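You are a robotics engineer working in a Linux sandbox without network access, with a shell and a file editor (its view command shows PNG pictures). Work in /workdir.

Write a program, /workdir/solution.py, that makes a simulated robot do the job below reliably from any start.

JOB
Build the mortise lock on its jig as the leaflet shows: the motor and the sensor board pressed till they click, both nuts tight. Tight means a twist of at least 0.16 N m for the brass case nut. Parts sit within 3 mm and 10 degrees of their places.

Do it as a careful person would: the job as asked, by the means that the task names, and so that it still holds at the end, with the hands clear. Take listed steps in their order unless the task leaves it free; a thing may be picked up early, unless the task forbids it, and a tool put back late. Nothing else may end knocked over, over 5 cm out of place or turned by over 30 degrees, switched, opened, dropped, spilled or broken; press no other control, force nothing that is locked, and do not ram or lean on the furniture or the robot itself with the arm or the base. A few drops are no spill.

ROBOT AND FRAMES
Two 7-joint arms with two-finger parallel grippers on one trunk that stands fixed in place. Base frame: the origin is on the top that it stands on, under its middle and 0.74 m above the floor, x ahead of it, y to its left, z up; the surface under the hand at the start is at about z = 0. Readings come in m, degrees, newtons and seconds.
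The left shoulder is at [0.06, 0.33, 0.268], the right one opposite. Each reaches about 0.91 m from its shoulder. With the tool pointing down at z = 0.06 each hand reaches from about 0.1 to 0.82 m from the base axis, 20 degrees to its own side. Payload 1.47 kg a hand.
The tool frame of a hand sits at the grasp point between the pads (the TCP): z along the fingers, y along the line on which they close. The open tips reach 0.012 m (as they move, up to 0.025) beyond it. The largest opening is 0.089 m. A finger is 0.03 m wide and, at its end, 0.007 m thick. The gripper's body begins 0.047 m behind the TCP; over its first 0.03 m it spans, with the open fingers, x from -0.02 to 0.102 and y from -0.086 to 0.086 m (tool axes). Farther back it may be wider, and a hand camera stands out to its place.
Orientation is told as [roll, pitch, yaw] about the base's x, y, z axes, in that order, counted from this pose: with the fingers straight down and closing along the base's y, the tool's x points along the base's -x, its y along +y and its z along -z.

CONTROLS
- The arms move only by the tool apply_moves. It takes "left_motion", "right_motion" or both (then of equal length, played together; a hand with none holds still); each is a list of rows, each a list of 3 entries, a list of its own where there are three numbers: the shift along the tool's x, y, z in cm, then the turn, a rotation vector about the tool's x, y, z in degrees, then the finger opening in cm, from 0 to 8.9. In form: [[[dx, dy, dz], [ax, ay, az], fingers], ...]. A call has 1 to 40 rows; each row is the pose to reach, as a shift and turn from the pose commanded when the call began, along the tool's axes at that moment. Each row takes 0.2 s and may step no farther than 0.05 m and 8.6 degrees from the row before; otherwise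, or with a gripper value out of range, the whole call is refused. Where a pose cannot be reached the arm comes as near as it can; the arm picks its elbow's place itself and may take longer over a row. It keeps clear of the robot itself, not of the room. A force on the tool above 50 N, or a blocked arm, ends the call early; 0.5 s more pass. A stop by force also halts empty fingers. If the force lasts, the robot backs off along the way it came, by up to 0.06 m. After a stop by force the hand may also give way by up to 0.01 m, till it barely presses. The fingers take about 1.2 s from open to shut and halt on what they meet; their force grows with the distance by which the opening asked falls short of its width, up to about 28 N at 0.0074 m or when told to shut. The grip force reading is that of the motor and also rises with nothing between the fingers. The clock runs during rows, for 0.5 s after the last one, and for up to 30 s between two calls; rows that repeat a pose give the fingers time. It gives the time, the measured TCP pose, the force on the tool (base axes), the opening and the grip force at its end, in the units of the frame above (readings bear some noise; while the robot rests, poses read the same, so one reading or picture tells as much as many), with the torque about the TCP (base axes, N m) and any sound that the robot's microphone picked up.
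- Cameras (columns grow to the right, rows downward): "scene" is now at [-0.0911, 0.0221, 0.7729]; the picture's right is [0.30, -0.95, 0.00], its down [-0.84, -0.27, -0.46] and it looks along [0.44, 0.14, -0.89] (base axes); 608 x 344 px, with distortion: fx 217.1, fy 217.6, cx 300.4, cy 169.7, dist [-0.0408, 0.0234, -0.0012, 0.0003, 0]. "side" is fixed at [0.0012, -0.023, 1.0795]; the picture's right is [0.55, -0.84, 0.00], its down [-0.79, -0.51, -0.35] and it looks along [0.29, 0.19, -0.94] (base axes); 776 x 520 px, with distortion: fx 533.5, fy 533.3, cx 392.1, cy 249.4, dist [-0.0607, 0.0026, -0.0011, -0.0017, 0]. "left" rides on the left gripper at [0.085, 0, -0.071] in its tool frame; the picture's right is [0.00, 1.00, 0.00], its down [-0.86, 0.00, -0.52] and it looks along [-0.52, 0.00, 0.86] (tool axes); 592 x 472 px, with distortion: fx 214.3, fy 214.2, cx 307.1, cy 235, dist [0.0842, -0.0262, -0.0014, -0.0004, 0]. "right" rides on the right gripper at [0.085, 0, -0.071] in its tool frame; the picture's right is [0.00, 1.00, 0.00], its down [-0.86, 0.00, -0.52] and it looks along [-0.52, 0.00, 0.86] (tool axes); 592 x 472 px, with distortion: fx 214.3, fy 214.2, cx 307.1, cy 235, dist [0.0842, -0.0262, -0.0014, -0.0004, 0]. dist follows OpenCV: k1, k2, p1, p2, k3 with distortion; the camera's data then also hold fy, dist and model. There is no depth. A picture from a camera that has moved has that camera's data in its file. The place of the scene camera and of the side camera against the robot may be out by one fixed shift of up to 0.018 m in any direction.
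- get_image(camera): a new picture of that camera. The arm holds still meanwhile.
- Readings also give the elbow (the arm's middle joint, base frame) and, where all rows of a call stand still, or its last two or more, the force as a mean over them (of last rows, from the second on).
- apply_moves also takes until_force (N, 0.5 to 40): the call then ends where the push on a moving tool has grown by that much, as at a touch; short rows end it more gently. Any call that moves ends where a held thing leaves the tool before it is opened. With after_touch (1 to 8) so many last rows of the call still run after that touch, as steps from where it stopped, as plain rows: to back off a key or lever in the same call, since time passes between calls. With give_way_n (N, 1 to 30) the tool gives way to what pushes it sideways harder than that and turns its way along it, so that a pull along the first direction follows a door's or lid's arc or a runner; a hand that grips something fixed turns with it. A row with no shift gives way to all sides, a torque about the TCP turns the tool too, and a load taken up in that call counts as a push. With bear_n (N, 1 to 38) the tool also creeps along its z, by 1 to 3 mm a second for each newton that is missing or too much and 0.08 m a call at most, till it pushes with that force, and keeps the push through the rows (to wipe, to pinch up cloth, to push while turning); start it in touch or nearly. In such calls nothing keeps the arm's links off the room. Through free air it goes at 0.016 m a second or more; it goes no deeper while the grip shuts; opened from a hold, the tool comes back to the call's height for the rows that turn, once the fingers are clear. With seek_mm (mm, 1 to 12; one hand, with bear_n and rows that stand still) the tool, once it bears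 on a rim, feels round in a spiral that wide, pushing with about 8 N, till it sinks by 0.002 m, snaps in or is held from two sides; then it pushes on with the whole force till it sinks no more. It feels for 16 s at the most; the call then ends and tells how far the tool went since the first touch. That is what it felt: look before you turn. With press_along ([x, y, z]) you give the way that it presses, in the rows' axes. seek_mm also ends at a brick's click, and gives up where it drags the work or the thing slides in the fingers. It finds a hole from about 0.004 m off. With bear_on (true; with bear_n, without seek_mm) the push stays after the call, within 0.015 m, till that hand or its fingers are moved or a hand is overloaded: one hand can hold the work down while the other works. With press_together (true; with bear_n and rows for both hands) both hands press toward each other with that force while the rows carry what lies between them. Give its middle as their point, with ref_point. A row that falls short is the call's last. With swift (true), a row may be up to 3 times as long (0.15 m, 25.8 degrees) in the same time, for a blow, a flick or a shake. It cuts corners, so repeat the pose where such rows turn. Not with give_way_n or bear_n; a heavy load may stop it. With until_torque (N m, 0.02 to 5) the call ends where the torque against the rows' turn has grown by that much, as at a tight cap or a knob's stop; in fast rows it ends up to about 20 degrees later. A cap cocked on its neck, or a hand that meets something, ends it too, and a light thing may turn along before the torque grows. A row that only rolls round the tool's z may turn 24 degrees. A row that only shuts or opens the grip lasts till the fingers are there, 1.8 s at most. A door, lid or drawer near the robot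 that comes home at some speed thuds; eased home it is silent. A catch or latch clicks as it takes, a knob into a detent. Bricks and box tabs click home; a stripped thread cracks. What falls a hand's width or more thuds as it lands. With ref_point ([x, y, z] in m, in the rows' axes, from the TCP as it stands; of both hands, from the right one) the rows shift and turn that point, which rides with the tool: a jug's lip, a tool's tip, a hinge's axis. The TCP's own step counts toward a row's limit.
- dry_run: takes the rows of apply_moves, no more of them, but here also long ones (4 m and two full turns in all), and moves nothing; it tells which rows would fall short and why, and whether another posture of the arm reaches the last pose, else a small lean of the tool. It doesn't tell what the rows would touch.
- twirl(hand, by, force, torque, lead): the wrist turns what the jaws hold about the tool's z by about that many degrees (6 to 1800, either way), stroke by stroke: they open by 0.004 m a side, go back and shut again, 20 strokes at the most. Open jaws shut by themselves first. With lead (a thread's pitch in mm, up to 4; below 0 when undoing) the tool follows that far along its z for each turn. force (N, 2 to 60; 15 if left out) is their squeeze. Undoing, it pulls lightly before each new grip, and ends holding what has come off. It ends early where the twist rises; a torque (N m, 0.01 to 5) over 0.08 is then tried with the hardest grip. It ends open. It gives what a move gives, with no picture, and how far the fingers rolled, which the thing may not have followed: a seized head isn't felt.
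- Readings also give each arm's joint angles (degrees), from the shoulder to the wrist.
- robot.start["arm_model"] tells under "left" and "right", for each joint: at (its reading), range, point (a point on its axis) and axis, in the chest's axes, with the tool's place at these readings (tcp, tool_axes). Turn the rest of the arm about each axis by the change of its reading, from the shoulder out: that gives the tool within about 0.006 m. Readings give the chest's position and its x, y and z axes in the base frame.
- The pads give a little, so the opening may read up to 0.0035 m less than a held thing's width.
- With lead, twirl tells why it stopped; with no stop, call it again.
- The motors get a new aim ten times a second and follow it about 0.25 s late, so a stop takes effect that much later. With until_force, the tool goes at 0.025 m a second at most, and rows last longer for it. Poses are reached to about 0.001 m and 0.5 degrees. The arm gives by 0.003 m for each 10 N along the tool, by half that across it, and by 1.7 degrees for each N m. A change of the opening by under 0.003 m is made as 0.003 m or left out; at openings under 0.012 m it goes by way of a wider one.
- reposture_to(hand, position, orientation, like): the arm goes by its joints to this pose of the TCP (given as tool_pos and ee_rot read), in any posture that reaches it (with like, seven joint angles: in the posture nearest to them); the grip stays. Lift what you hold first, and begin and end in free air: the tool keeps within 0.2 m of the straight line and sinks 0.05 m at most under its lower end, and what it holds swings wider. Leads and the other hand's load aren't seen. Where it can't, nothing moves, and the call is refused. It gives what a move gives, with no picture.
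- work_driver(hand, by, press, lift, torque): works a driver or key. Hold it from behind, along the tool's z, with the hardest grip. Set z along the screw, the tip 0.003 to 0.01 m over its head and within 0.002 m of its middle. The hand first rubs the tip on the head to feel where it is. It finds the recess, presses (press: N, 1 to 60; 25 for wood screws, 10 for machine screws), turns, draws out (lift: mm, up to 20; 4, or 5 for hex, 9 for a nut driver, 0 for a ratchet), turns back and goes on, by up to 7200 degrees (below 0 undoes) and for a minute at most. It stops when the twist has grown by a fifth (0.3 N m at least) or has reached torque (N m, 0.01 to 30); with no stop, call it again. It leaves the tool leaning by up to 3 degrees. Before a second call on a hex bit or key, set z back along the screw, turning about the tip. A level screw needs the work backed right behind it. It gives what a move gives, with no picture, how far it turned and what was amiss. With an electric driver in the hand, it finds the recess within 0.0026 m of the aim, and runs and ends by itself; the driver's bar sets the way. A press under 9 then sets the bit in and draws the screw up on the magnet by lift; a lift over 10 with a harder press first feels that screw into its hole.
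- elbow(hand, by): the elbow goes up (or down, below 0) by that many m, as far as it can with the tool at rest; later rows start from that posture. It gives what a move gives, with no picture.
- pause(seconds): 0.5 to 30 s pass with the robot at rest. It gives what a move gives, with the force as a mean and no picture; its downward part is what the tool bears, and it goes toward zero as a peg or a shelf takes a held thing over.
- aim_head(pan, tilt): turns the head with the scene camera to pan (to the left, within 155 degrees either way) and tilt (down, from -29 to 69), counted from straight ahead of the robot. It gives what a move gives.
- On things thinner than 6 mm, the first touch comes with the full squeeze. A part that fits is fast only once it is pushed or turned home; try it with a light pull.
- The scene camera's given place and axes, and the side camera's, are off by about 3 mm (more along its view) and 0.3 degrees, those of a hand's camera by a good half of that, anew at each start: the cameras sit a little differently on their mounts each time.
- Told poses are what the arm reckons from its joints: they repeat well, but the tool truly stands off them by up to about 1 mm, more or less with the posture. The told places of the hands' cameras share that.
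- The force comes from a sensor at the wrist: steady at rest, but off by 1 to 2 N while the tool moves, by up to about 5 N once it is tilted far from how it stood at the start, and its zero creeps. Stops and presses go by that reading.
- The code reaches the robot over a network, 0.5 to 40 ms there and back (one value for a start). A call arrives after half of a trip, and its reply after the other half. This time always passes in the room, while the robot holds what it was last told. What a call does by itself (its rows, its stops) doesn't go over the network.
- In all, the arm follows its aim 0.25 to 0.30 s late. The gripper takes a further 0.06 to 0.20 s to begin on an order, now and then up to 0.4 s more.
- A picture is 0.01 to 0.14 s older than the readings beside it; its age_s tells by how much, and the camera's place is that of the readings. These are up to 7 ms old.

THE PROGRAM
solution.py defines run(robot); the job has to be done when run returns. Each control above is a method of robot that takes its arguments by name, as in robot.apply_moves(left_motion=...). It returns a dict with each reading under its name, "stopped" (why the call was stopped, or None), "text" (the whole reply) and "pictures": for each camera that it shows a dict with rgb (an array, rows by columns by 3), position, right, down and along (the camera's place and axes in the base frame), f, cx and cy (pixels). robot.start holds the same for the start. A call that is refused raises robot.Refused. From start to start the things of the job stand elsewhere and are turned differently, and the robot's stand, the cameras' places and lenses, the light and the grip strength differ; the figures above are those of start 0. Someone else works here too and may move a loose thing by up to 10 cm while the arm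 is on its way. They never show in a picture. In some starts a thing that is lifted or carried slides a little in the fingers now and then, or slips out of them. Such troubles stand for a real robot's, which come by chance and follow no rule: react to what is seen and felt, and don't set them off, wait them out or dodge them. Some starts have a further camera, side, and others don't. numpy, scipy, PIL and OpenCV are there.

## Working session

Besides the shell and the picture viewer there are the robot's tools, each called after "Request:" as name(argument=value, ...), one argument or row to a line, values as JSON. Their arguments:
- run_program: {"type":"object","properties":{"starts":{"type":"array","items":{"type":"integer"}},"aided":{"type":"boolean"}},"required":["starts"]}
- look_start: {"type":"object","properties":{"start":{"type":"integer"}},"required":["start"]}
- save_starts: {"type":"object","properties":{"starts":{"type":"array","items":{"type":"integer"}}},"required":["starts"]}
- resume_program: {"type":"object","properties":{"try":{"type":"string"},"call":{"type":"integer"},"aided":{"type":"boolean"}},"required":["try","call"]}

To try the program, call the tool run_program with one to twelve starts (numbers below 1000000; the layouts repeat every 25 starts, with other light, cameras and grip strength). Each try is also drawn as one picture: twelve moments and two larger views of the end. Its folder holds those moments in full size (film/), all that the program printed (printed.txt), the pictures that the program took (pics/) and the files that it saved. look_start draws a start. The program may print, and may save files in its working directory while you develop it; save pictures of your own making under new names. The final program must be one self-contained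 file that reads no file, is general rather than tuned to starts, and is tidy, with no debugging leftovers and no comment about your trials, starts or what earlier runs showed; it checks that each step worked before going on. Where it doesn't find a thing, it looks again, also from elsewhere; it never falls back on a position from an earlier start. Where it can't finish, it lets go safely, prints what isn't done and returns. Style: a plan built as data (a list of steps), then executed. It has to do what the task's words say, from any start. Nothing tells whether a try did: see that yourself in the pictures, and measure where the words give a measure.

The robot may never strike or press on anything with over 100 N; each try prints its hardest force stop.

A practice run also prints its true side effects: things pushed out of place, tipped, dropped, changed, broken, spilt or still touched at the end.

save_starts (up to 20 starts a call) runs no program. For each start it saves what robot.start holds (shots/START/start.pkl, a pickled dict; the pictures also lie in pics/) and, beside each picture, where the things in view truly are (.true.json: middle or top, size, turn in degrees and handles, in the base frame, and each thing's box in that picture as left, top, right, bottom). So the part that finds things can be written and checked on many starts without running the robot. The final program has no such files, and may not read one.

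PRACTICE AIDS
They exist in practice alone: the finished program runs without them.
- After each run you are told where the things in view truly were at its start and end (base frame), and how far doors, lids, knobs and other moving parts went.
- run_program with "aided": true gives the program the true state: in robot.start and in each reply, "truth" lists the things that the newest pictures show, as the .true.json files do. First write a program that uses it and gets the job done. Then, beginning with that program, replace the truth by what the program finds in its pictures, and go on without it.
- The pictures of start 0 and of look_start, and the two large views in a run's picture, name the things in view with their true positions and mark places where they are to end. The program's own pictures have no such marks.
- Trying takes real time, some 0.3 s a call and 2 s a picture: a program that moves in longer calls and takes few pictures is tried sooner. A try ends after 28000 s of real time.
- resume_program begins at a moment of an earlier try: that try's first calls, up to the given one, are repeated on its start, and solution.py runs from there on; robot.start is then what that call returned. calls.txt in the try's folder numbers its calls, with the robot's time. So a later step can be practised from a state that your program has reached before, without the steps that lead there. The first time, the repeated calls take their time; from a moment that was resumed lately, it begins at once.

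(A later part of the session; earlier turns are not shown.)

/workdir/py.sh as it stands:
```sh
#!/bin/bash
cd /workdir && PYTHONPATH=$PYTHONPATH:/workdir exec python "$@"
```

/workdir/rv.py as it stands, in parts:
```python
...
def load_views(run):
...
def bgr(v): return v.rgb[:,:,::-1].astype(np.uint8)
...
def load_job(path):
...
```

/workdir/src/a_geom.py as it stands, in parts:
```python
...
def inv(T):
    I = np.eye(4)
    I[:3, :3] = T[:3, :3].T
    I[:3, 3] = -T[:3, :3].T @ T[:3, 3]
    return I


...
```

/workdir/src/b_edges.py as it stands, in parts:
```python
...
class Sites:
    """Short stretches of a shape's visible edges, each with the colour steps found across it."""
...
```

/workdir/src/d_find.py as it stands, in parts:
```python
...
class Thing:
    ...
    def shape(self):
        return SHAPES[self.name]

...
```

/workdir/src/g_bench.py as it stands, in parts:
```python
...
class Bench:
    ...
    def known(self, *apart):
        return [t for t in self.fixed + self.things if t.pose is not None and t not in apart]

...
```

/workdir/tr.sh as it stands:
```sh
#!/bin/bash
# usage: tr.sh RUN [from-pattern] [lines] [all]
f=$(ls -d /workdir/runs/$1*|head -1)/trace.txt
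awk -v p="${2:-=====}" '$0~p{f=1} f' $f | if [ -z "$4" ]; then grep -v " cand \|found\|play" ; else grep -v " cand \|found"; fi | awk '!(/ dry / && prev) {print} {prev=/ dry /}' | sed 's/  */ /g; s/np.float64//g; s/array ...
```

Request:
run_program(
  starts=[3,1,5,9],
  aided=true,
)

```text
start 3: the program ran to its end; ended at 1145 s after 813 calls; force stops 0; side effects: none; picture: runs/022_start3/film.png
truly, at the start (base frame, m): brass latch bolt middle [0.2, 0.282, 0.009], turned 59.0 degrees; red bolt spring middle [0.397, 0.246, 0.006], turned -178.0 degrees; bronze follower middle [0.322, 0.401, 0.01], turned 125.0 degrees; steel dead bolt middle [0.274, 0.602, 0.009], turned -170.0 degrees; brass tumbler plate middle [0.412, 0.372, 0.018], turned -93.0 degrees; blue tumbler plate middle [0.415, 0.424, 0.018], turned -93.0 degrees; copper tumbler plate middle [0.418, 0.475, 0.018], turned -93.0 degrees; large white gear middle [0.366, -0.022, 0.008], turned 58.0 degrees; small black gear middle [0.151, 0.203, 0.008], turned 59.0 degrees; yellow spacer sleeve middle [0.492, 0.188, 0.01], turned -161.0 degrees; yellow spacer sleeve middle [0.318, 0.496, 0.01], turned -171.0 degrees; mortise case cover middle [0.501, -0.126, 0.014], turned -8.0 degrees; square handle bar middle [0.442, 0.598, 0.04], turned -93.0 degrees; brass case nut middle [0.168, -0.225, 0.009], turned 113.0 degrees; brass case nut middle [0.425, 0.188, 0.009], turned 25.0 degrees; worm drive motor middle [0.169, 0.086, 0.008], turned -144.0 degrees
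truly, at the end (base frame, m): brass latch bolt middle [0.322, 0.24, 0.024], turned -90.0 degrees; red bolt spring middle [0.276, 0.24, 0.021], turned 90.0 degrees; bronze follower middle [0.303, 0.219, 0.025], turned -89.0 degrees; steel dead bolt middle [0.309, 0.166, 0.024], turned -90.0 degrees; brass tumbler plate middle [0.3, 0.168, 0.021], turned -90.0 degrees; blue tumbler plate middle [0.299, 0.168, 0.025], turned -90.0 degrees; copper tumbler plate middle [0.3, 0.168, 0.029], turned -90.0 degrees; large white gear middle [0.293, 0.124, 0.023], turned 89.0 degrees; small black gear middle [0.318, 0.108, 0.023], turned 13.0 degrees; yellow spacer sleeve middle [0.266, 0.141, 0.025], turned -147.0 degrees; yellow spacer sleeve middle [0.339, 0.206, 0.025], turned 159.0 degrees; mortise case cover middle [0.304, 0.17, 0.033], turned -90.0 degrees; square handle bar middle [0.304, 0.206, 0.047], turned -179.0 degrees; brass case nut middle [0.339, 0.206, 0.046], turned 68.0 degrees; brass case nut middle [0.266, 0.141, 0.046], turned -42.0 degrees; worm drive motor middle [0.297, 0.091, 0.023], turned -91.0 degrees

start 1: the program ran to its end; ended at 1324 s after 1038 calls; force stops 0; side effects: none; picture: runs/022_start1/film.png
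truly, at the start (base frame, m): brass latch bolt middle [0.419, 0.195, 0.009], turned -1.0 degrees; red bolt spring middle [0.281, 0.47, 0.006], turned -143.0 degrees; bronze follower middle [0.186, 0.162, 0.01], turned -75.0 degrees; steel dead bolt middle [0.516, 0.524, 0.009], turned -18.0 degrees; brass tumbler plate middle [0.373, 0.371, 0.018], turned -101.0 degrees; blue tumbler plate middle [0.382, 0.422, 0.018], turned -101.0 degrees; copper tumbler plate middle [0.392, 0.473, 0.018], turned -101.0 degrees; large white gear middle [0.266, -0.197, 0.008], turned 164.0 degrees; small black gear middle [0.397, -0.172, 0.008], turned 51.0 degrees; yellow spacer sleeve middle [0.187, 0.495, 0.01], turned 151.0 degrees; yellow spacer sleeve middle [0.408, 0.256, 0.01], turned -7.0 degrees; mortise case cover middle [0.505, -0.193, 0.014], turned 89.0 degrees; square handle bar middle [0.433, 0.592, 0.04], turned -101.0 degrees; brass case nut middle [0.199, 0.068, 0.009], turned -56.0 degrees; brass case nut middle [0.389, -0.081, 0.009], turned -87.0 degrees; worm drive motor middle [0.458, 0.065, 0.008], turned -12.0 degrees
truly, at the end (base frame, m): brass latch bolt middle [0.322, 0.24, 0.024], turned -90.0 degrees; red bolt spring middle [0.276, 0.241, 0.021], turned 90.0 degrees; bronze follower middle [0.186, 0.162, 0.01], turned -75.0 degrees; steel dead bolt middle [0.298, 0.102, 0.024], turned 82.0 degrees; brass tumbler plate middle [0.373, 0.371, 0.018], turned -101.0 degrees; blue tumbler plate middle [0.382, 0.422, 0.018], turned -101.0 degrees; copper tumbler plate middle [0.392, 0.473, 0.018], turned -101.0 degrees; large white gear middle [0.266, -0.197, 0.008], turned 164.0 degrees; small black gear middle [0.397, -0.172, 0.008], turned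 51.0 degrees; yellow spacer sleeve middle [0.187, 0.495, 0.01], turned 151.0 degrees; yellow spacer sleeve middle [0.408, 0.256, 0.01], turned -7.0 degrees; mortise case cover middle [0.505, -0.193, 0.014], turned 89.0 degrees; square handle bar middle [0.433, 0.592, 0.04], turned -101.0 degrees; brass case nut middle [0.199, 0.068, 0.009], turned -56.0 degrees; brass case nut middle [0.389, -0.081, 0.009], turned -87.0 degrees; worm drive motor middle [0.458, 0.065, 0.008], turned -12.0 degrees
^^^^^^^^^^
  File "solution.py", line 1452, in hunt
    for place in self.haunts(part):
                 ~~~~~~~~~~~^^^^^^
  File "solution.py", line 1447, in haunts
    yield from Traces(self.sweep(), part, self.known(part)).places(self.bare[:, :2], 5)
               ~~~~~~~~~~~~~~~~~~~~~~~~~~~~~~~~~~~~~~~~~~~~~~~~~~~^^^^^^^^^^^^^^^^^^^^^
  File "solution.py", line 800, in places
    odds = self.odds_at(grid.reshape(len(x), -1, 3)).reshape(grid.shape[:3]) * inside[..., None]
           ^^^^^^^^^^^^^^^^^^^^^^^^^^^^^^^^^^^^^^^^^^^^^^^^^
AttributeError: 'float' object has no attribute 'reshape'

start 5: the program ran to its end; ended at 1099 s after 752 calls; force stops 0; side effects: none; picture: runs/022_start5/film.png
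truly, at the start (base frame, m): brass latch bolt middle [0.172, 0.332, 0.009], turned -138.0 degrees; red bolt spring middle [0.177, 0.272, 0.006], turned 168.0 degrees; bronze follower middle [0.415, 0.109, 0.01], turned 174.0 degrees; steel dead bolt middle [0.356, 0.675, 0.009], turned 37.0 degrees; brass tumbler plate middle [0.437, 0.356, 0.018], turned -87.0 degrees; blue tumbler plate middle [0.434, 0.408, 0.018], turned -87.0 degrees; copper tumbler plate middle [0.432, 0.46, 0.018], turned -87.0 degrees; large white gear middle [0.24, -0.083, 0.008], turned -86.0 degrees; small black gear middle [0.482, -0.146, 0.008], turned 45.0 degrees; yellow spacer sleeve middle [0.368, 0.498, 0.01], turned 116.0 degrees; yellow spacer sleeve middle [0.227, 0.433, 0.01], turned 98.0 degrees; mortise case cover middle [0.364, -0.238, 0.014], turned 92.0 degrees; square handle bar middle [0.444, 0.585, 0.04], turned -87.0 degrees; brass case nut middle [0.305, -0.087, 0.009], turned -93.0 degrees; brass case nut middle [0.433, -0.009, 0.009], turned -82.0 degrees; worm drive motor middle [0.426, 0.248, 0.008], turned -1.0 degrees
truly, at the end (base frame, m): brass latch bolt middle [0.322, 0.24, 0.024], turned -91.0 degrees; red bolt spring middle [0.276, 0.239, 0.021], turned -90.0 degrees; bronze follower middle [0.303, 0.219, 0.025], turned -90.0 degrees; steel dead bolt middle [0.309, 0.166, 0.024], turned -90.0 degrees; brass tumbler plate middle [0.299, 0.168, 0.021], turned -90.0 degrees; blue tumbler plate middle [0.299, 0.168, 0.025], turned -89.0 degrees; copper tumbler plate middle [0.299, 0.168, 0.029], turned -89.0 degrees; large white gear middle [0.293, 0.123, 0.023], turned -40.0 degrees; small black gear middle [0.318, 0.107, 0.023], turned -15.0 degrees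; yellow spacer sleeve middle [0.34, 0.206, 0.025], turned 84.0 degrees; yellow spacer sleeve middle [0.266, 0.141, 0.025], turned 7.0 degrees; mortise case cover middle [0.303, 0.17, 0.033], turned -90.0 degrees; square handle bar middle [0.303, 0.205, 0.047], turned -180.0 degrees; brass case nut middle [0.339, 0.206, 0.046], turned -144.0 degrees; brass case nut middle [0.266, 0.141, 0.046], turned 153.0 degrees; worm drive motor middle [0.297, 0.091, 0.023], turned -89.0 degrees

start 9: the program ran to its end; ended at 516 s after 278 calls; force stops 0; side effects: none; picture: runs/022_start9/film.png
truly, at the start (base frame, m): brass latch bolt middle [0.244, 0.619, 0.009], turned 88.0 degrees; red bolt spring middle [0.612, 0.433, 0.006], turned 12.0 degrees; bronze follower middle [0.267, 0.379, 0.01], turned 102.0 degrees; steel dead bolt middle [0.233, 0.498, 0.009], turned -3.0 degrees; brass tumbler plate middle [0.415, 0.352, 0.018], turned -90.0 degrees; blue tumbler plate middle [0.415, 0.404, 0.018], turned -90.0 degrees; copper tumbler plate middle [0.415, 0.456, 0.018], turned -90.0 degrees; large white gear middle [0.44, 0.112, 0.008], turned 2.0 degrees; small black gear middle [0.161, 0.01, 0.008], turned -149.0 degrees; yellow spacer sleeve middle [0.492, 0.48, 0.01], turned -17.0 degrees; yellow spacer sleeve middle [0.342, 0.451, 0.01], turned -105.0 degrees; mortise case cover middle [0.556, -0.147, 0.014], turned 3.0 degrees; square handle bar middle [0.433, 0.58, 0.04], turned -90.0 degrees; brass case nut middle [0.365, 0.014, 0.009], turned 163.0 degrees; brass case nut middle [0.142, 0.075, 0.009], turned 98.0 degrees; worm drive motor middle [0.276, 0.018, 0.008], turned -65.0 degrees
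truly, at the end (base frame, m): brass latch bolt middle [0.244, 0.619, 0.009], turned 88.0 degrees; red bolt spring middle [0.612, 0.433, 0.006], turned 12.0 degrees; bronze follower middle [0.267, 0.379, 0.01], turned 102.0 degrees; steel dead bolt middle [0.233, 0.498, 0.009], turned -3.0 degrees; brass tumbler plate middle [0.415, 0.352, 0.018], turned -90.0 degrees; blue tumbler plate middle [0.415, 0.404, 0.018], turned -90.0 degrees; copper tumbler plate middle [0.415, 0.456, 0.018], turned -90.0 degrees; large white gear middle [0.44, 0.112, 0.008], turned 2.0 degrees; small black gear middle [0.161, 0.01, 0.008], turned -149.0 degrees; yellow spacer sleeve middle [0.492, 0.48, 0.01], turned -17.0 degrees; yellow spacer sleeve middle [0.342, 0.451, 0.01], turned -105.0 degrees; mortise case cover middle [0.556, -0.147, 0.014], turned 3.0 degrees; square handle bar middle [0.433, 0.58, 0.04], turned -90.0 degrees; brass case nut middle [0.365, 0.014, 0.009], turned 163.0 degrees; brass case nut middle [0.142, 0.075, 0.009], turned 98.0 degrees; worm drive motor middle [0.276, 0.018, 0.008], turned -65.0 degrees
Stopped because there is no way to take the spring. Not fitted: spring, latch bolt, dead bolt, follower, brass tumbler, blue tumbler, copper tumbler, sensor board, motor, black gear, white gear, sleeve, sleeve, cover, nut, nut, bar.
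```

```bash
cd /workdir; W=200 ./tr.sh 022_start1 "===== 2" 70 | cut -d' ' -f1,3-; ls runs/022_start1 | grep fit | head -12
```

```text
[163 ===== 2 dead bolt 0 cpu 16
[164 way left cost 2.89 open 31.6 [501.93 562.27 31.87 -17.53 0. ] [501.93 562.27 61.87 -17.53 0. ]
[173 see dead bolt m 0.74 c 0.84 [515.87 522.67 -0. 0. -17.19] d [-0. 0. -0. -0. -0. 0.] err [-0.13 -1.33 -0.35 0.81 0. ]
[176 gripped 22.4 of 21.6 [0.5 0.5 0.1] 27.4
[177 held m 0.60 n 398 [-0.11 -0.18 -0. 0. -0. -0.06] err [-0.07 -0.92 -0.26 -0.13 0. ]
[179 note SETBACK the dead bolt slipped in the fingers
[179 ===== 2 dead bolt 1 cpu 28
[193 examined dead bolt [515.53 521.88 38.54] worth 0.69 m 0.70 s 1.81 c 0.90 sh 1.41 su 0.98 [506.48 527.31 0.78 0.9 -23.95] err [ 0.38 -0.6 0.43 0.05 0. ] next [0.37, 0.37]
[194 way left cost 2.84 open 31.6 [497.01 567.89 31.87 -23.95 0. ] [497.01 567.89 61.87 -23.95 0. ]
[204 see dead bolt m 0.71 c 0.88 [506.43 527.35 0. 0. -23.49] d [ 0. -0. 0. -0. -0. -0.] err [ 0.43 -0.65 -0.35 0.51 0. ]
[207 gripped 22.4 of 21.6 [0.3 0.3 1. ] 27.8
[208 held m 0.54 n 406 [-0.19 -0.27 -0. 0. -0. -0.02] err [ 0.54 -0.91 -0.35 0.53 0. ]
[214 vacant 793 taken 0.00
[216 laid early 0.0 [277.74 538.04 0.15 0.22 0.13] hand [252.4 571.5 32.3 0.1 0.22]
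[219 ===== 2 dead bolt 2 cpu 46
[220 way left cost 2.90 open 43.8 [277.18 565.6 30.43 -90. 0. ] [ 335.53 165.68 45.43 -179.95 0. ]
[229 see dead bolt m 0.69 c 0.96 [277.14 537.51 -0. 0. 0.17] d [ 0. 0. -0. -0. -0. -0.] err [-0.86 -1.49 -0.35 0.17 0. ]
[232 gripped 34.0 of 33.8 [ 0.3 -0.4 0.4] 27.8
[233 held m 0.62 n 420 [-0.02 -0.12 -0. 0. -0. 0.1 ] err [-0.17 -1.47 -0.4 -0.1 0. ]
[242 jig m 0.67 [303.7 169.71 14.96 -0.18 -0. -89.93]
[242 held m 0.58 n 418 [ 0.04 0.03 0.59 0. 0.55 -0.24] err [-1.17 -0.3 1.59 -0.56 4. ]
[242 slid? 0.58 -> 0.72 px 3.4 [ 0.01 0.07 1.32 -0. 3.4 -0.45]
[242 note SETBACK the dead bolt has slid in the fingers
[242 ===== 2 dead bolt 3 cpu 46
[246 note SETBACK the dead bolt slipped in the fingers
[246 ===== 2 dead bolt 4 cpu 47
[260 examined dead bolt [279.27 78.35 68.22] worth 0.09 m 0.30 s 1.27 c 0.46 sh 0.82 su 0.79 [ -49.94 94.17 15.54 89.76 -101.43] err [-356.58 -8.23 -8.43 176.57 160. ] next [0.08, 0.07]
[334 examined dead bolt [557.18 750. 52. ] worth 0.13 m 0.39 s 0.13 c 0.51 sh 1.70 su 0.65 [441.05 584. 57.79 66.39 -5.37] err [143.76 489.89 37.26 -87.37 160. ] next [0.1, 0.1]
[334 examined dead bolt [-22.82 66. 52. ] worth 0.00
[337 examined dead bolt [ -22.82 -318. 28. ] worth 0.00
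[349 examined dead bolt [ 281.18 -422. 28. ] worth 0.05 m 0.27 s 0.04 c 0.48 sh 0.84 su 0.70 [ 268.69 -244.71 28.81 33.42 -2.7 ] err [ -28.27 -342.07 12.03 -84.7 160. ] next [0.04, 0.04]
[360 examined dead bolt [ 329.18 -422. 28. ] worth 0.05 m 0.43 s 0.12 c 0.25 sh 0.23 su 0.68 [ 262.03 -211.44 47.87 87.19 -150.95] err [ -31.78 -320.99 24.29 127.05 160. ] next [0.05, 0.04]
[360 note SETBACK the dead bolt is not to be seen
[360 ===== 2 dead bolt 5 cpu 79
[372 examined dead bolt [279.27 78.35 68.22] worth 0.16 m 0.67 s 0.53 c 0.62 sh 0.36 su 0.68 [ 12.65 -79.19 43.87 106.66 179.24] err [-291.31 -186.95 17.39 97.24 160. ] next [0.14, 0.13]
[383 examined dead bolt [ 6.69 -84.95 41.39] worth 0.14 m 0.34 s 0.85 c 0.82 sh 1.33 su 0.76 [ -36.81 -328.17 19.6 164.19 -89.77] err [-335.66 -432.37 -12.73 -171.77 160. ] next [0.13, 0.09]
[455 examined dead bolt [557.18 750. 52. ] worth 0.18 m 0.82 s 0.06 c 0.26 sh 0.58 su 0.70 [370.15 416.53 22.61 24.52 138.01] err [ 71.48 311. 6.48 56.01 160. ] next [0.18, 0.15]
[466 examined dead bolt [369.48 413. 30.48] worth 0.11 m 0.48 s 0.14 c 0.33 sh 0.88 su 0.65 [263.23 62.13 17.45 174.63 -81.52] err [ -34.02 -40.19 -15.17 -163.52 160. ] next [0.1, 0.1]
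[466 examined dead bolt [-22.82 66. 52. ] worth 0.00
[469 examined dead bolt [ -22.82 -318. 28. ] worth 0.00
[481 examined dead bolt [ 281.18 -422. 28. ] worth 0.04 m 0.19 s 1.07 c 0.74 sh 1.96 su 0.82 [ 83.74 -442.41 -1.3 1.35 94.12] err [-214.25 -544.2 -16.66 12.12 160. ] next [0.04, 0.04]
[492 examined dead bolt [ 329.18 -422. 28. ] worth 0.07 m 0.22 s 1.50 c 0.92 sh 2.00 su 0.61 [ 426.81 -449.7 -0.8 5.92 89.82] err [ 128.79 -552.59 -16.19 7.82 160. ] next [0.05, 0.04]
[492 note SETBACK the dead bolt is not to be seen
[492 ===== 2 dead bolt 6 cpu 128
[504 examined dead bolt [279.27 78.35 68.22] worth 0.16 m 0.86 s 0.34 c 0.50 sh 0.26 su 0.68 [ 36.86 -83.19 54.32 109.93 -0.59] err [-268.16 -189.29 27.37 -82.59 160. ] next [0.15, 0.14]
[512 examined dead bolt [ 29.84 -87.29 51.37] worth 0.18 m 0.51 s 0.27 c 0.32 sh 1.01 su 0.83 [-31.75 327.35 16.43 175.75 -92.5 ] err [-329.66 224.72 -16.2 -174.5 160. ] next [0.15, 0.14]
[584 examined dead bolt [557.18 750. 52. ] worth 0.12 m 0.38 s 0.21 c 0.42 sh 1.69 su 0.65 [436.19 574.36 35.05 160.08 160.93] err [136.39 470.02 2.92 78.93 160. ] next [0.1, 0.1]
[584 examined dead bolt [-22.82 66. 52. ] worth 0.00
[587 examined dead bolt [ -22.82 -318. 28. ] worth 0.00
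[599 examined dead bolt [ 285.18 -422. 28. ] worth 0.06 m 0.34 s -0.01 c 0.25 sh 0.82 su 0.69 [ 272.53 -217.73 31.98 150.74 18.4 ] err [ -23.81 -323.62 0.44 -63.6 160. ] next [0.04, 0.04]
[614 examined dead bolt [509.18 750. 28. ] worth 0.15 m 0.56 s 0.06 c 0.42 sh 0.72 su 0.74 [379.28 473.5 38.79 148.51 70.18] err [ 79.23 367.47 7.42 -11.82 160. ] next [0.13, 0.13]
[614 note SETBACK the dead bolt is not to be seen
[614 ===== 2 dead bolt 7 cpu 170
[626 examined dead bolt [279.27 78.35 68.22] worth 0.10 m 0.38 s 1.29 c 0.50 sh 0.74 su 0.62 [ 18.81 87.71 47.47 113.02 -3.18] err [-286.49 -11.1 20.09 -85.18 160. ] next [0.1, 0.09]
[700 examined dead bolt [557.18 750. 52. ] worth 0.11 m 0.44 s 0.29 c 0.43 sh 1.65 su 0.46 [440.21 585.64 46.36 110.8 170.13] err [140.72 475.7 19.28 88.13 160. ] next [0.1, 0.1]
[700 examined dead bolt [-22.82 66. 52. ] worth 0.00
[703 examined dead bolt [ -22.82 -318. 28. ] worth 0.00
[715 examined dead bolt [ 285.18 -422. 28. ] worth 0.04 m 0.27 s -0.01 c 0.60 sh 0.82 su 0.62 [ 267.94 -215.96 14.8 19.96 176.86] err [ -28.46 -315.48 -1.07 94.86 160. ] next [0.04, 0.04]
[726 examined dead bolt [ 333.18 -422. 28. ] worth 0.05 m 0.44 s 0.10 c 0.23 sh 0.33 su 0.62 [ 264.36 -213.74 44.18 89.23 -0.81] err [ -33.52 -307.09 20.3 -82.81 160. ] next [0.05, 0.05]
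[726 note SETBACK the dead bolt is not to be seen
[726 ===== 2 dead bolt 8 cpu 202
[738 examined dead bolt [279.27 78.35 68.22] worth 0.16 m 0.44 s 1.19 c 0.61 sh 0.74 su 0.73 [ -5.23 95.5 38.15 115.2 0.26] err [-311.05 -6.28 10.47 -81.74 160. ] next [0.11, 0.09]
[741 examined dead bolt [-13.05 95.72 34.47] worth 0.00
[814 examined dead bolt [557.18 750. 52. ] worth 0.12 m 0.55 s 0.11 c 0.24 sh 0.88 su 0.65 [ 383.36 470.32 25.06 27.72 -176.19] err [ 84.66 364.36 8.72 101.81 160. ] next [0.12, 0.11]
[814 examined dead bolt [-22.82 66. 52. ] worth 0.00
[817 examined dead bolt [ -22.82 -318. 28. ] worth 0.00
[829 examined dead bolt [ 285.18 -422. 28. ] worth 0.07 m 0.21 s 1.22 c 0.74 sh 1.84 su 0.92 [ 88.85 -442.18 -0.7 0.65 -96.41] err [-209.19 -544.26 -16.05 -178.41 160. ] next [0.04, 0.04]
[840 examined dead bolt [ 333.18 -422. 28. ] worth 0.05 m 0.42 s 0.10 c 0.26 sh 0.30 su 0.69 [ 266.68 -216.84 47.33 105.95 23.38] err [ -34.69 -311.24 20.95 -58.62 160. ] next [0.05, 0.04]
[840 note SETBACK the dead bolt is not to be seen
[840 ===== 2 dead bolt 9 cpu 235
fit_01_spring.jpg
fit_02_latch_bolt.jpg
fit_03_dead_bolt.jpg
fit_04_dead_bolt.jpg
fit_05_dead_bolt.jpg
fit_07_dead_bolt.jpg
fit_08_dead_bolt.jpg
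fit_09_dead_bolt.jpg
fit_10_dead_bolt.jpg
fit_11_dead_bolt.jpg
fit_12_dead_bolt.jpg
fit_13_dead_bolt.jpg
```

```bash
cd /workdir; W=220 ./tr.sh 022_start9 "===== 0" 12; grep "found" runs/022_start9/trace.txt | tail -22 | cut -c1-140
```

```text
[90 97s] ===== 0 spring 0 cpu 14
[90 97s] note SETBACK there is no way to take the spring
[90 97s] ===== 0 spring 1 cpu 21
[106 135s] examined spring [612.99 431.72 5.5 ] worth 0.37 m 0.78 s 1.37 c 0.54 sh 0.46 su 0.99 [612.35 431.7 -0.44 3.46 12.31] err [ 0.68 -1.24 -0.95 0.31 0. ] next [0.09, 0.08]
[106 135s] note SETBACK there is no way to take the spring
[106 135s] ===== 0 spring 2 cpu 33
[118 160s] examined spring [612.68 431.76 5.5 ] worth 0.41 m 0.84 s 1.32 c 0.53 sh 0.46 su 1.00 [612.57 432.29 -0.09 3.72 11.79] err [ 0.92 -0.66 -0.6 -0.21 0. ] next [0.13, 0.09]
[118 160s] note SETBACK there is no way to take the spring
[118 160s] ===== 0 spring 3 cpu 45
[130 185s] examined spring [612.92 432.34 5.5 ] worth 0.37 m 0.81 s 1.28 c 0.47 sh 0.47 su 0.99 [ 612.59 431.73 -0.4 3.55 -168.2 ] err [ 0.93 -1.24 -0.91 179.8 0. ] next [0.1, 0.1]
[130 185s] note SETBACK there is no way to take the spring
[130 185s] ===== 0 spring 4 cpu 58
[63 59s] found leaflet (0.314, 0.72, array([625.07, 183.54,   0.  ,   0.  , -88.3 ]))
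[90 97s] found tray (0.186, 0.59, array([415.64, 459.59,  -0.  ,   0.  ,  89.9 ]))
[90 97s] found cover (0.29, 0.63, array([ 556.62, -147.12,    0.  ,    0.  ,    3.18]))
[90 97s] found large carton (0.171, 0.47, array([643.62, 599.05,   0.  ,   0.  , -91.94]))
[90 97s] found small carton (0.191, 0.52, array([ 651.49, -300.42,    0.  ,    0.  ,  -86.09]))
[90 97s] found leaflet (0.272, 0.67, array([624.29, 182.9 ,   0.  ,   0.  , -88.25]))
[90 97s] found nut (0.568, 0.84, array([366.19,  13.6 ,   0.  ,   0.  ,  -0.  ]))
[90 97s] found nut (0.566, 0.86, array([142.31,  74.58,   0.  ,   0.  ,  -0.  ]))
[90 97s] found follower (0.507, 0.81, array([265.28, 390.64,   0.  ,   0.  , 101.25]))
[90 97s] found copper tumbler (0.492, 0.73, array([415.8 , 452.93,  16.  ,   0.  , -90.21]))
[90 97s] found blue tumbler (0.485, 0.76, array([415.63, 401.  ,  16.  ,   0.  , -89.99]))
[90 97s] found white gear (0.432, 0.68, array([440.51, 111.  ,  -0.  ,   0.  ,  -0.  ]))
[90 97s] found dead bolt (0.428, 0.71, array([233.46, 496.99,  -0.  ,   0.  ,  -3.  ]))
[90 97s] found sleeve (0.408, 0.84, array([492.  , 479.22,   0.  ,   0.  ,  -0.  ]))
[90 97s] found sleeve (0.384, 0.81, array([342.69, 450.72,   0.  ,   0.  ,   0.  ]))
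[90 97s] found black gear (0.313, 0.69, array([161.56,   8.97,   0.  ,   0.  ,   0.  ]))
[90 97s] found latch bolt (0.275, 0.77, array([244.81, 617.96,  -0.  ,   0.  ,  87.79]))
[90 97s] found brass tumbler (0.238, 0.67, array([415.48, 349.2 ,  16.  ,   0.  , -89.75]))
[90 97s] found sensor board (0.237, 0.61, array([412.15, 222.29,   0.  ,   0.  , -14.21]))
[90 97s] found motor (0.229, 0.63, array([276.65,  16.59,   0.  ,   0.  , -66.66]))
[90 97s] found bar (0.135, 0.62, array([434.13, 578.51,   8.  ,   0.  ,  94.8 ]))
[90 97s] found spring (0.074, 0.56, array([612.99, 431.72,  -0.  ,   0.  ,  13.02]))
```

```bash
cd /workdir; ./py.sh - <<'E'
from rv import *
V=load_views('022_start9');job,_=load_job(sorted(glob.glob('runs/022_start9/state_*'))[0])
print(len(V));ims=[]
for v in V[24:27]:
    im=bgr(v).copy()
    for t in job.known():
        if t.tall and t.name in('leaflet','large carton'):
            s=Sites(v,t.shape,inv(v.pose)@t.pose,2.0,spacing=3.0)
            for p in s.uv: cv2.circle(im,(int(p[0]),int(p[1])),1,(255,0,255),-1)
    ims.append(im)
side=cv2.imread(glob.glob('runs/022_start9/film/*')[0]);print(side.shape,sorted(glob.glob('runs/022_start9/film/*')))
V=load_views('022_start1');n=[i for i,v in enumerate(V) if v and v.m['step']=='dead bolt'];print(n[:25])
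cv2.imwrite('tmp/v.jpg',np.vstack([np.hstack(ims),np.hstack([bgr(V[i]) for i in n[14:17]])]))
E
```

```text
69
(400, 640, 3) ['runs/022_start9/film/00_0s.png', 'runs/022_start9/film/01_21s.png', 'runs/022_start9/film/02_51s.png', 'runs/022_start9/film/03_71s.png', 'runs/022_start9/film/04_87s.png', 'runs/022_start9/film/05_119s.png', 'runs/022_start9/film/06_173s.png', 'runs/022_start9/film/07_210s.png', 'runs/022_start9/film/08_276s.png', 'runs/022_start9/film/09_354s.png', 'runs/022_start9/film/10_459s.png', 'runs/022_start9/film/11_516s.png']
[38, 39, 40, 41, 42, 43, 44, 45, 46, 47, 48, 49, 50, 51, 52, 53, 54, 55, 56, 57, 58, 59, 60, 61, 62]
```

View /workdir/tmp/v.jpg

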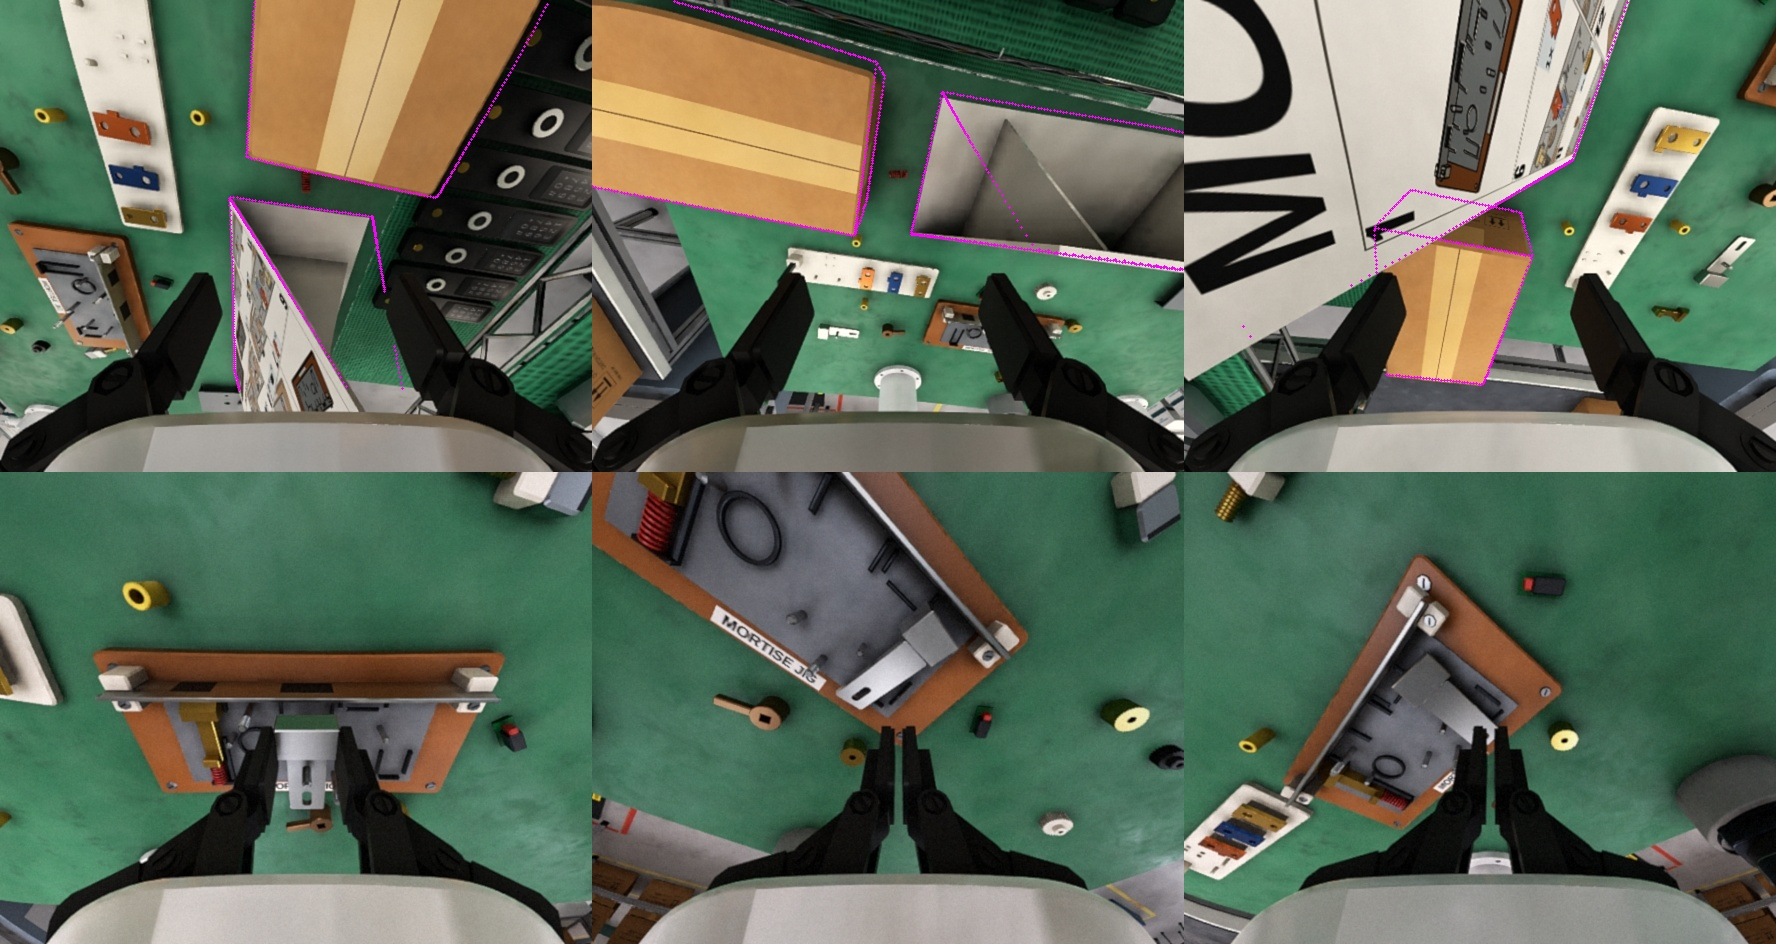

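```bash
cd /workdir; ls exp; ls runs | head -30 | tr '\n' ' '; python - <<'E'
import cv2,numpy as np,glob
a=[cv2.imread(f) for f in ('runs/022_start9/film/05_119s.png','runs/022_start9/film/06_173s.png')]
s=cv2.imread('start0/pics/000_side.png');c=cv2.imread('start0/pics/000_scene.png')
top=np.hstack([cv2.resize(x,None,fx=1.4,fy=1.4) for x in a]);b=np.zeros((620,top.shape[1],3),np.uint8)
s=cv2.resize(s,None,fx=1.15,fy=1.15);c=cv2.resize(c,None,fx=1.45,fy=1.45);b[:s.shape[0],:s.shape[1]]=s;b[:c.shape[0],900:900+c.shape[1]]=c
cv2.imwrite('tmp/v.jpg',np.vstack([top,b]))
E
```

```text
arm0.py
devtrace.py
e5.py
e6.py
h_nut.py
lean.py
reach.py
roll.py
002_start0 003_start0 004_start0 005_start8 006_start1 006_start7 006_start8 006_start9 007_start1 008_start1 009_start1 010_start1 011_start1 012_start1 013_start1 014_start1 015_start1 016_start0 016_start2 016_start3 016_start4 016_start5 016_start6 017_start10 017_start3 017_start4 017_start6 017_start7 017_start8 018_start3 
```

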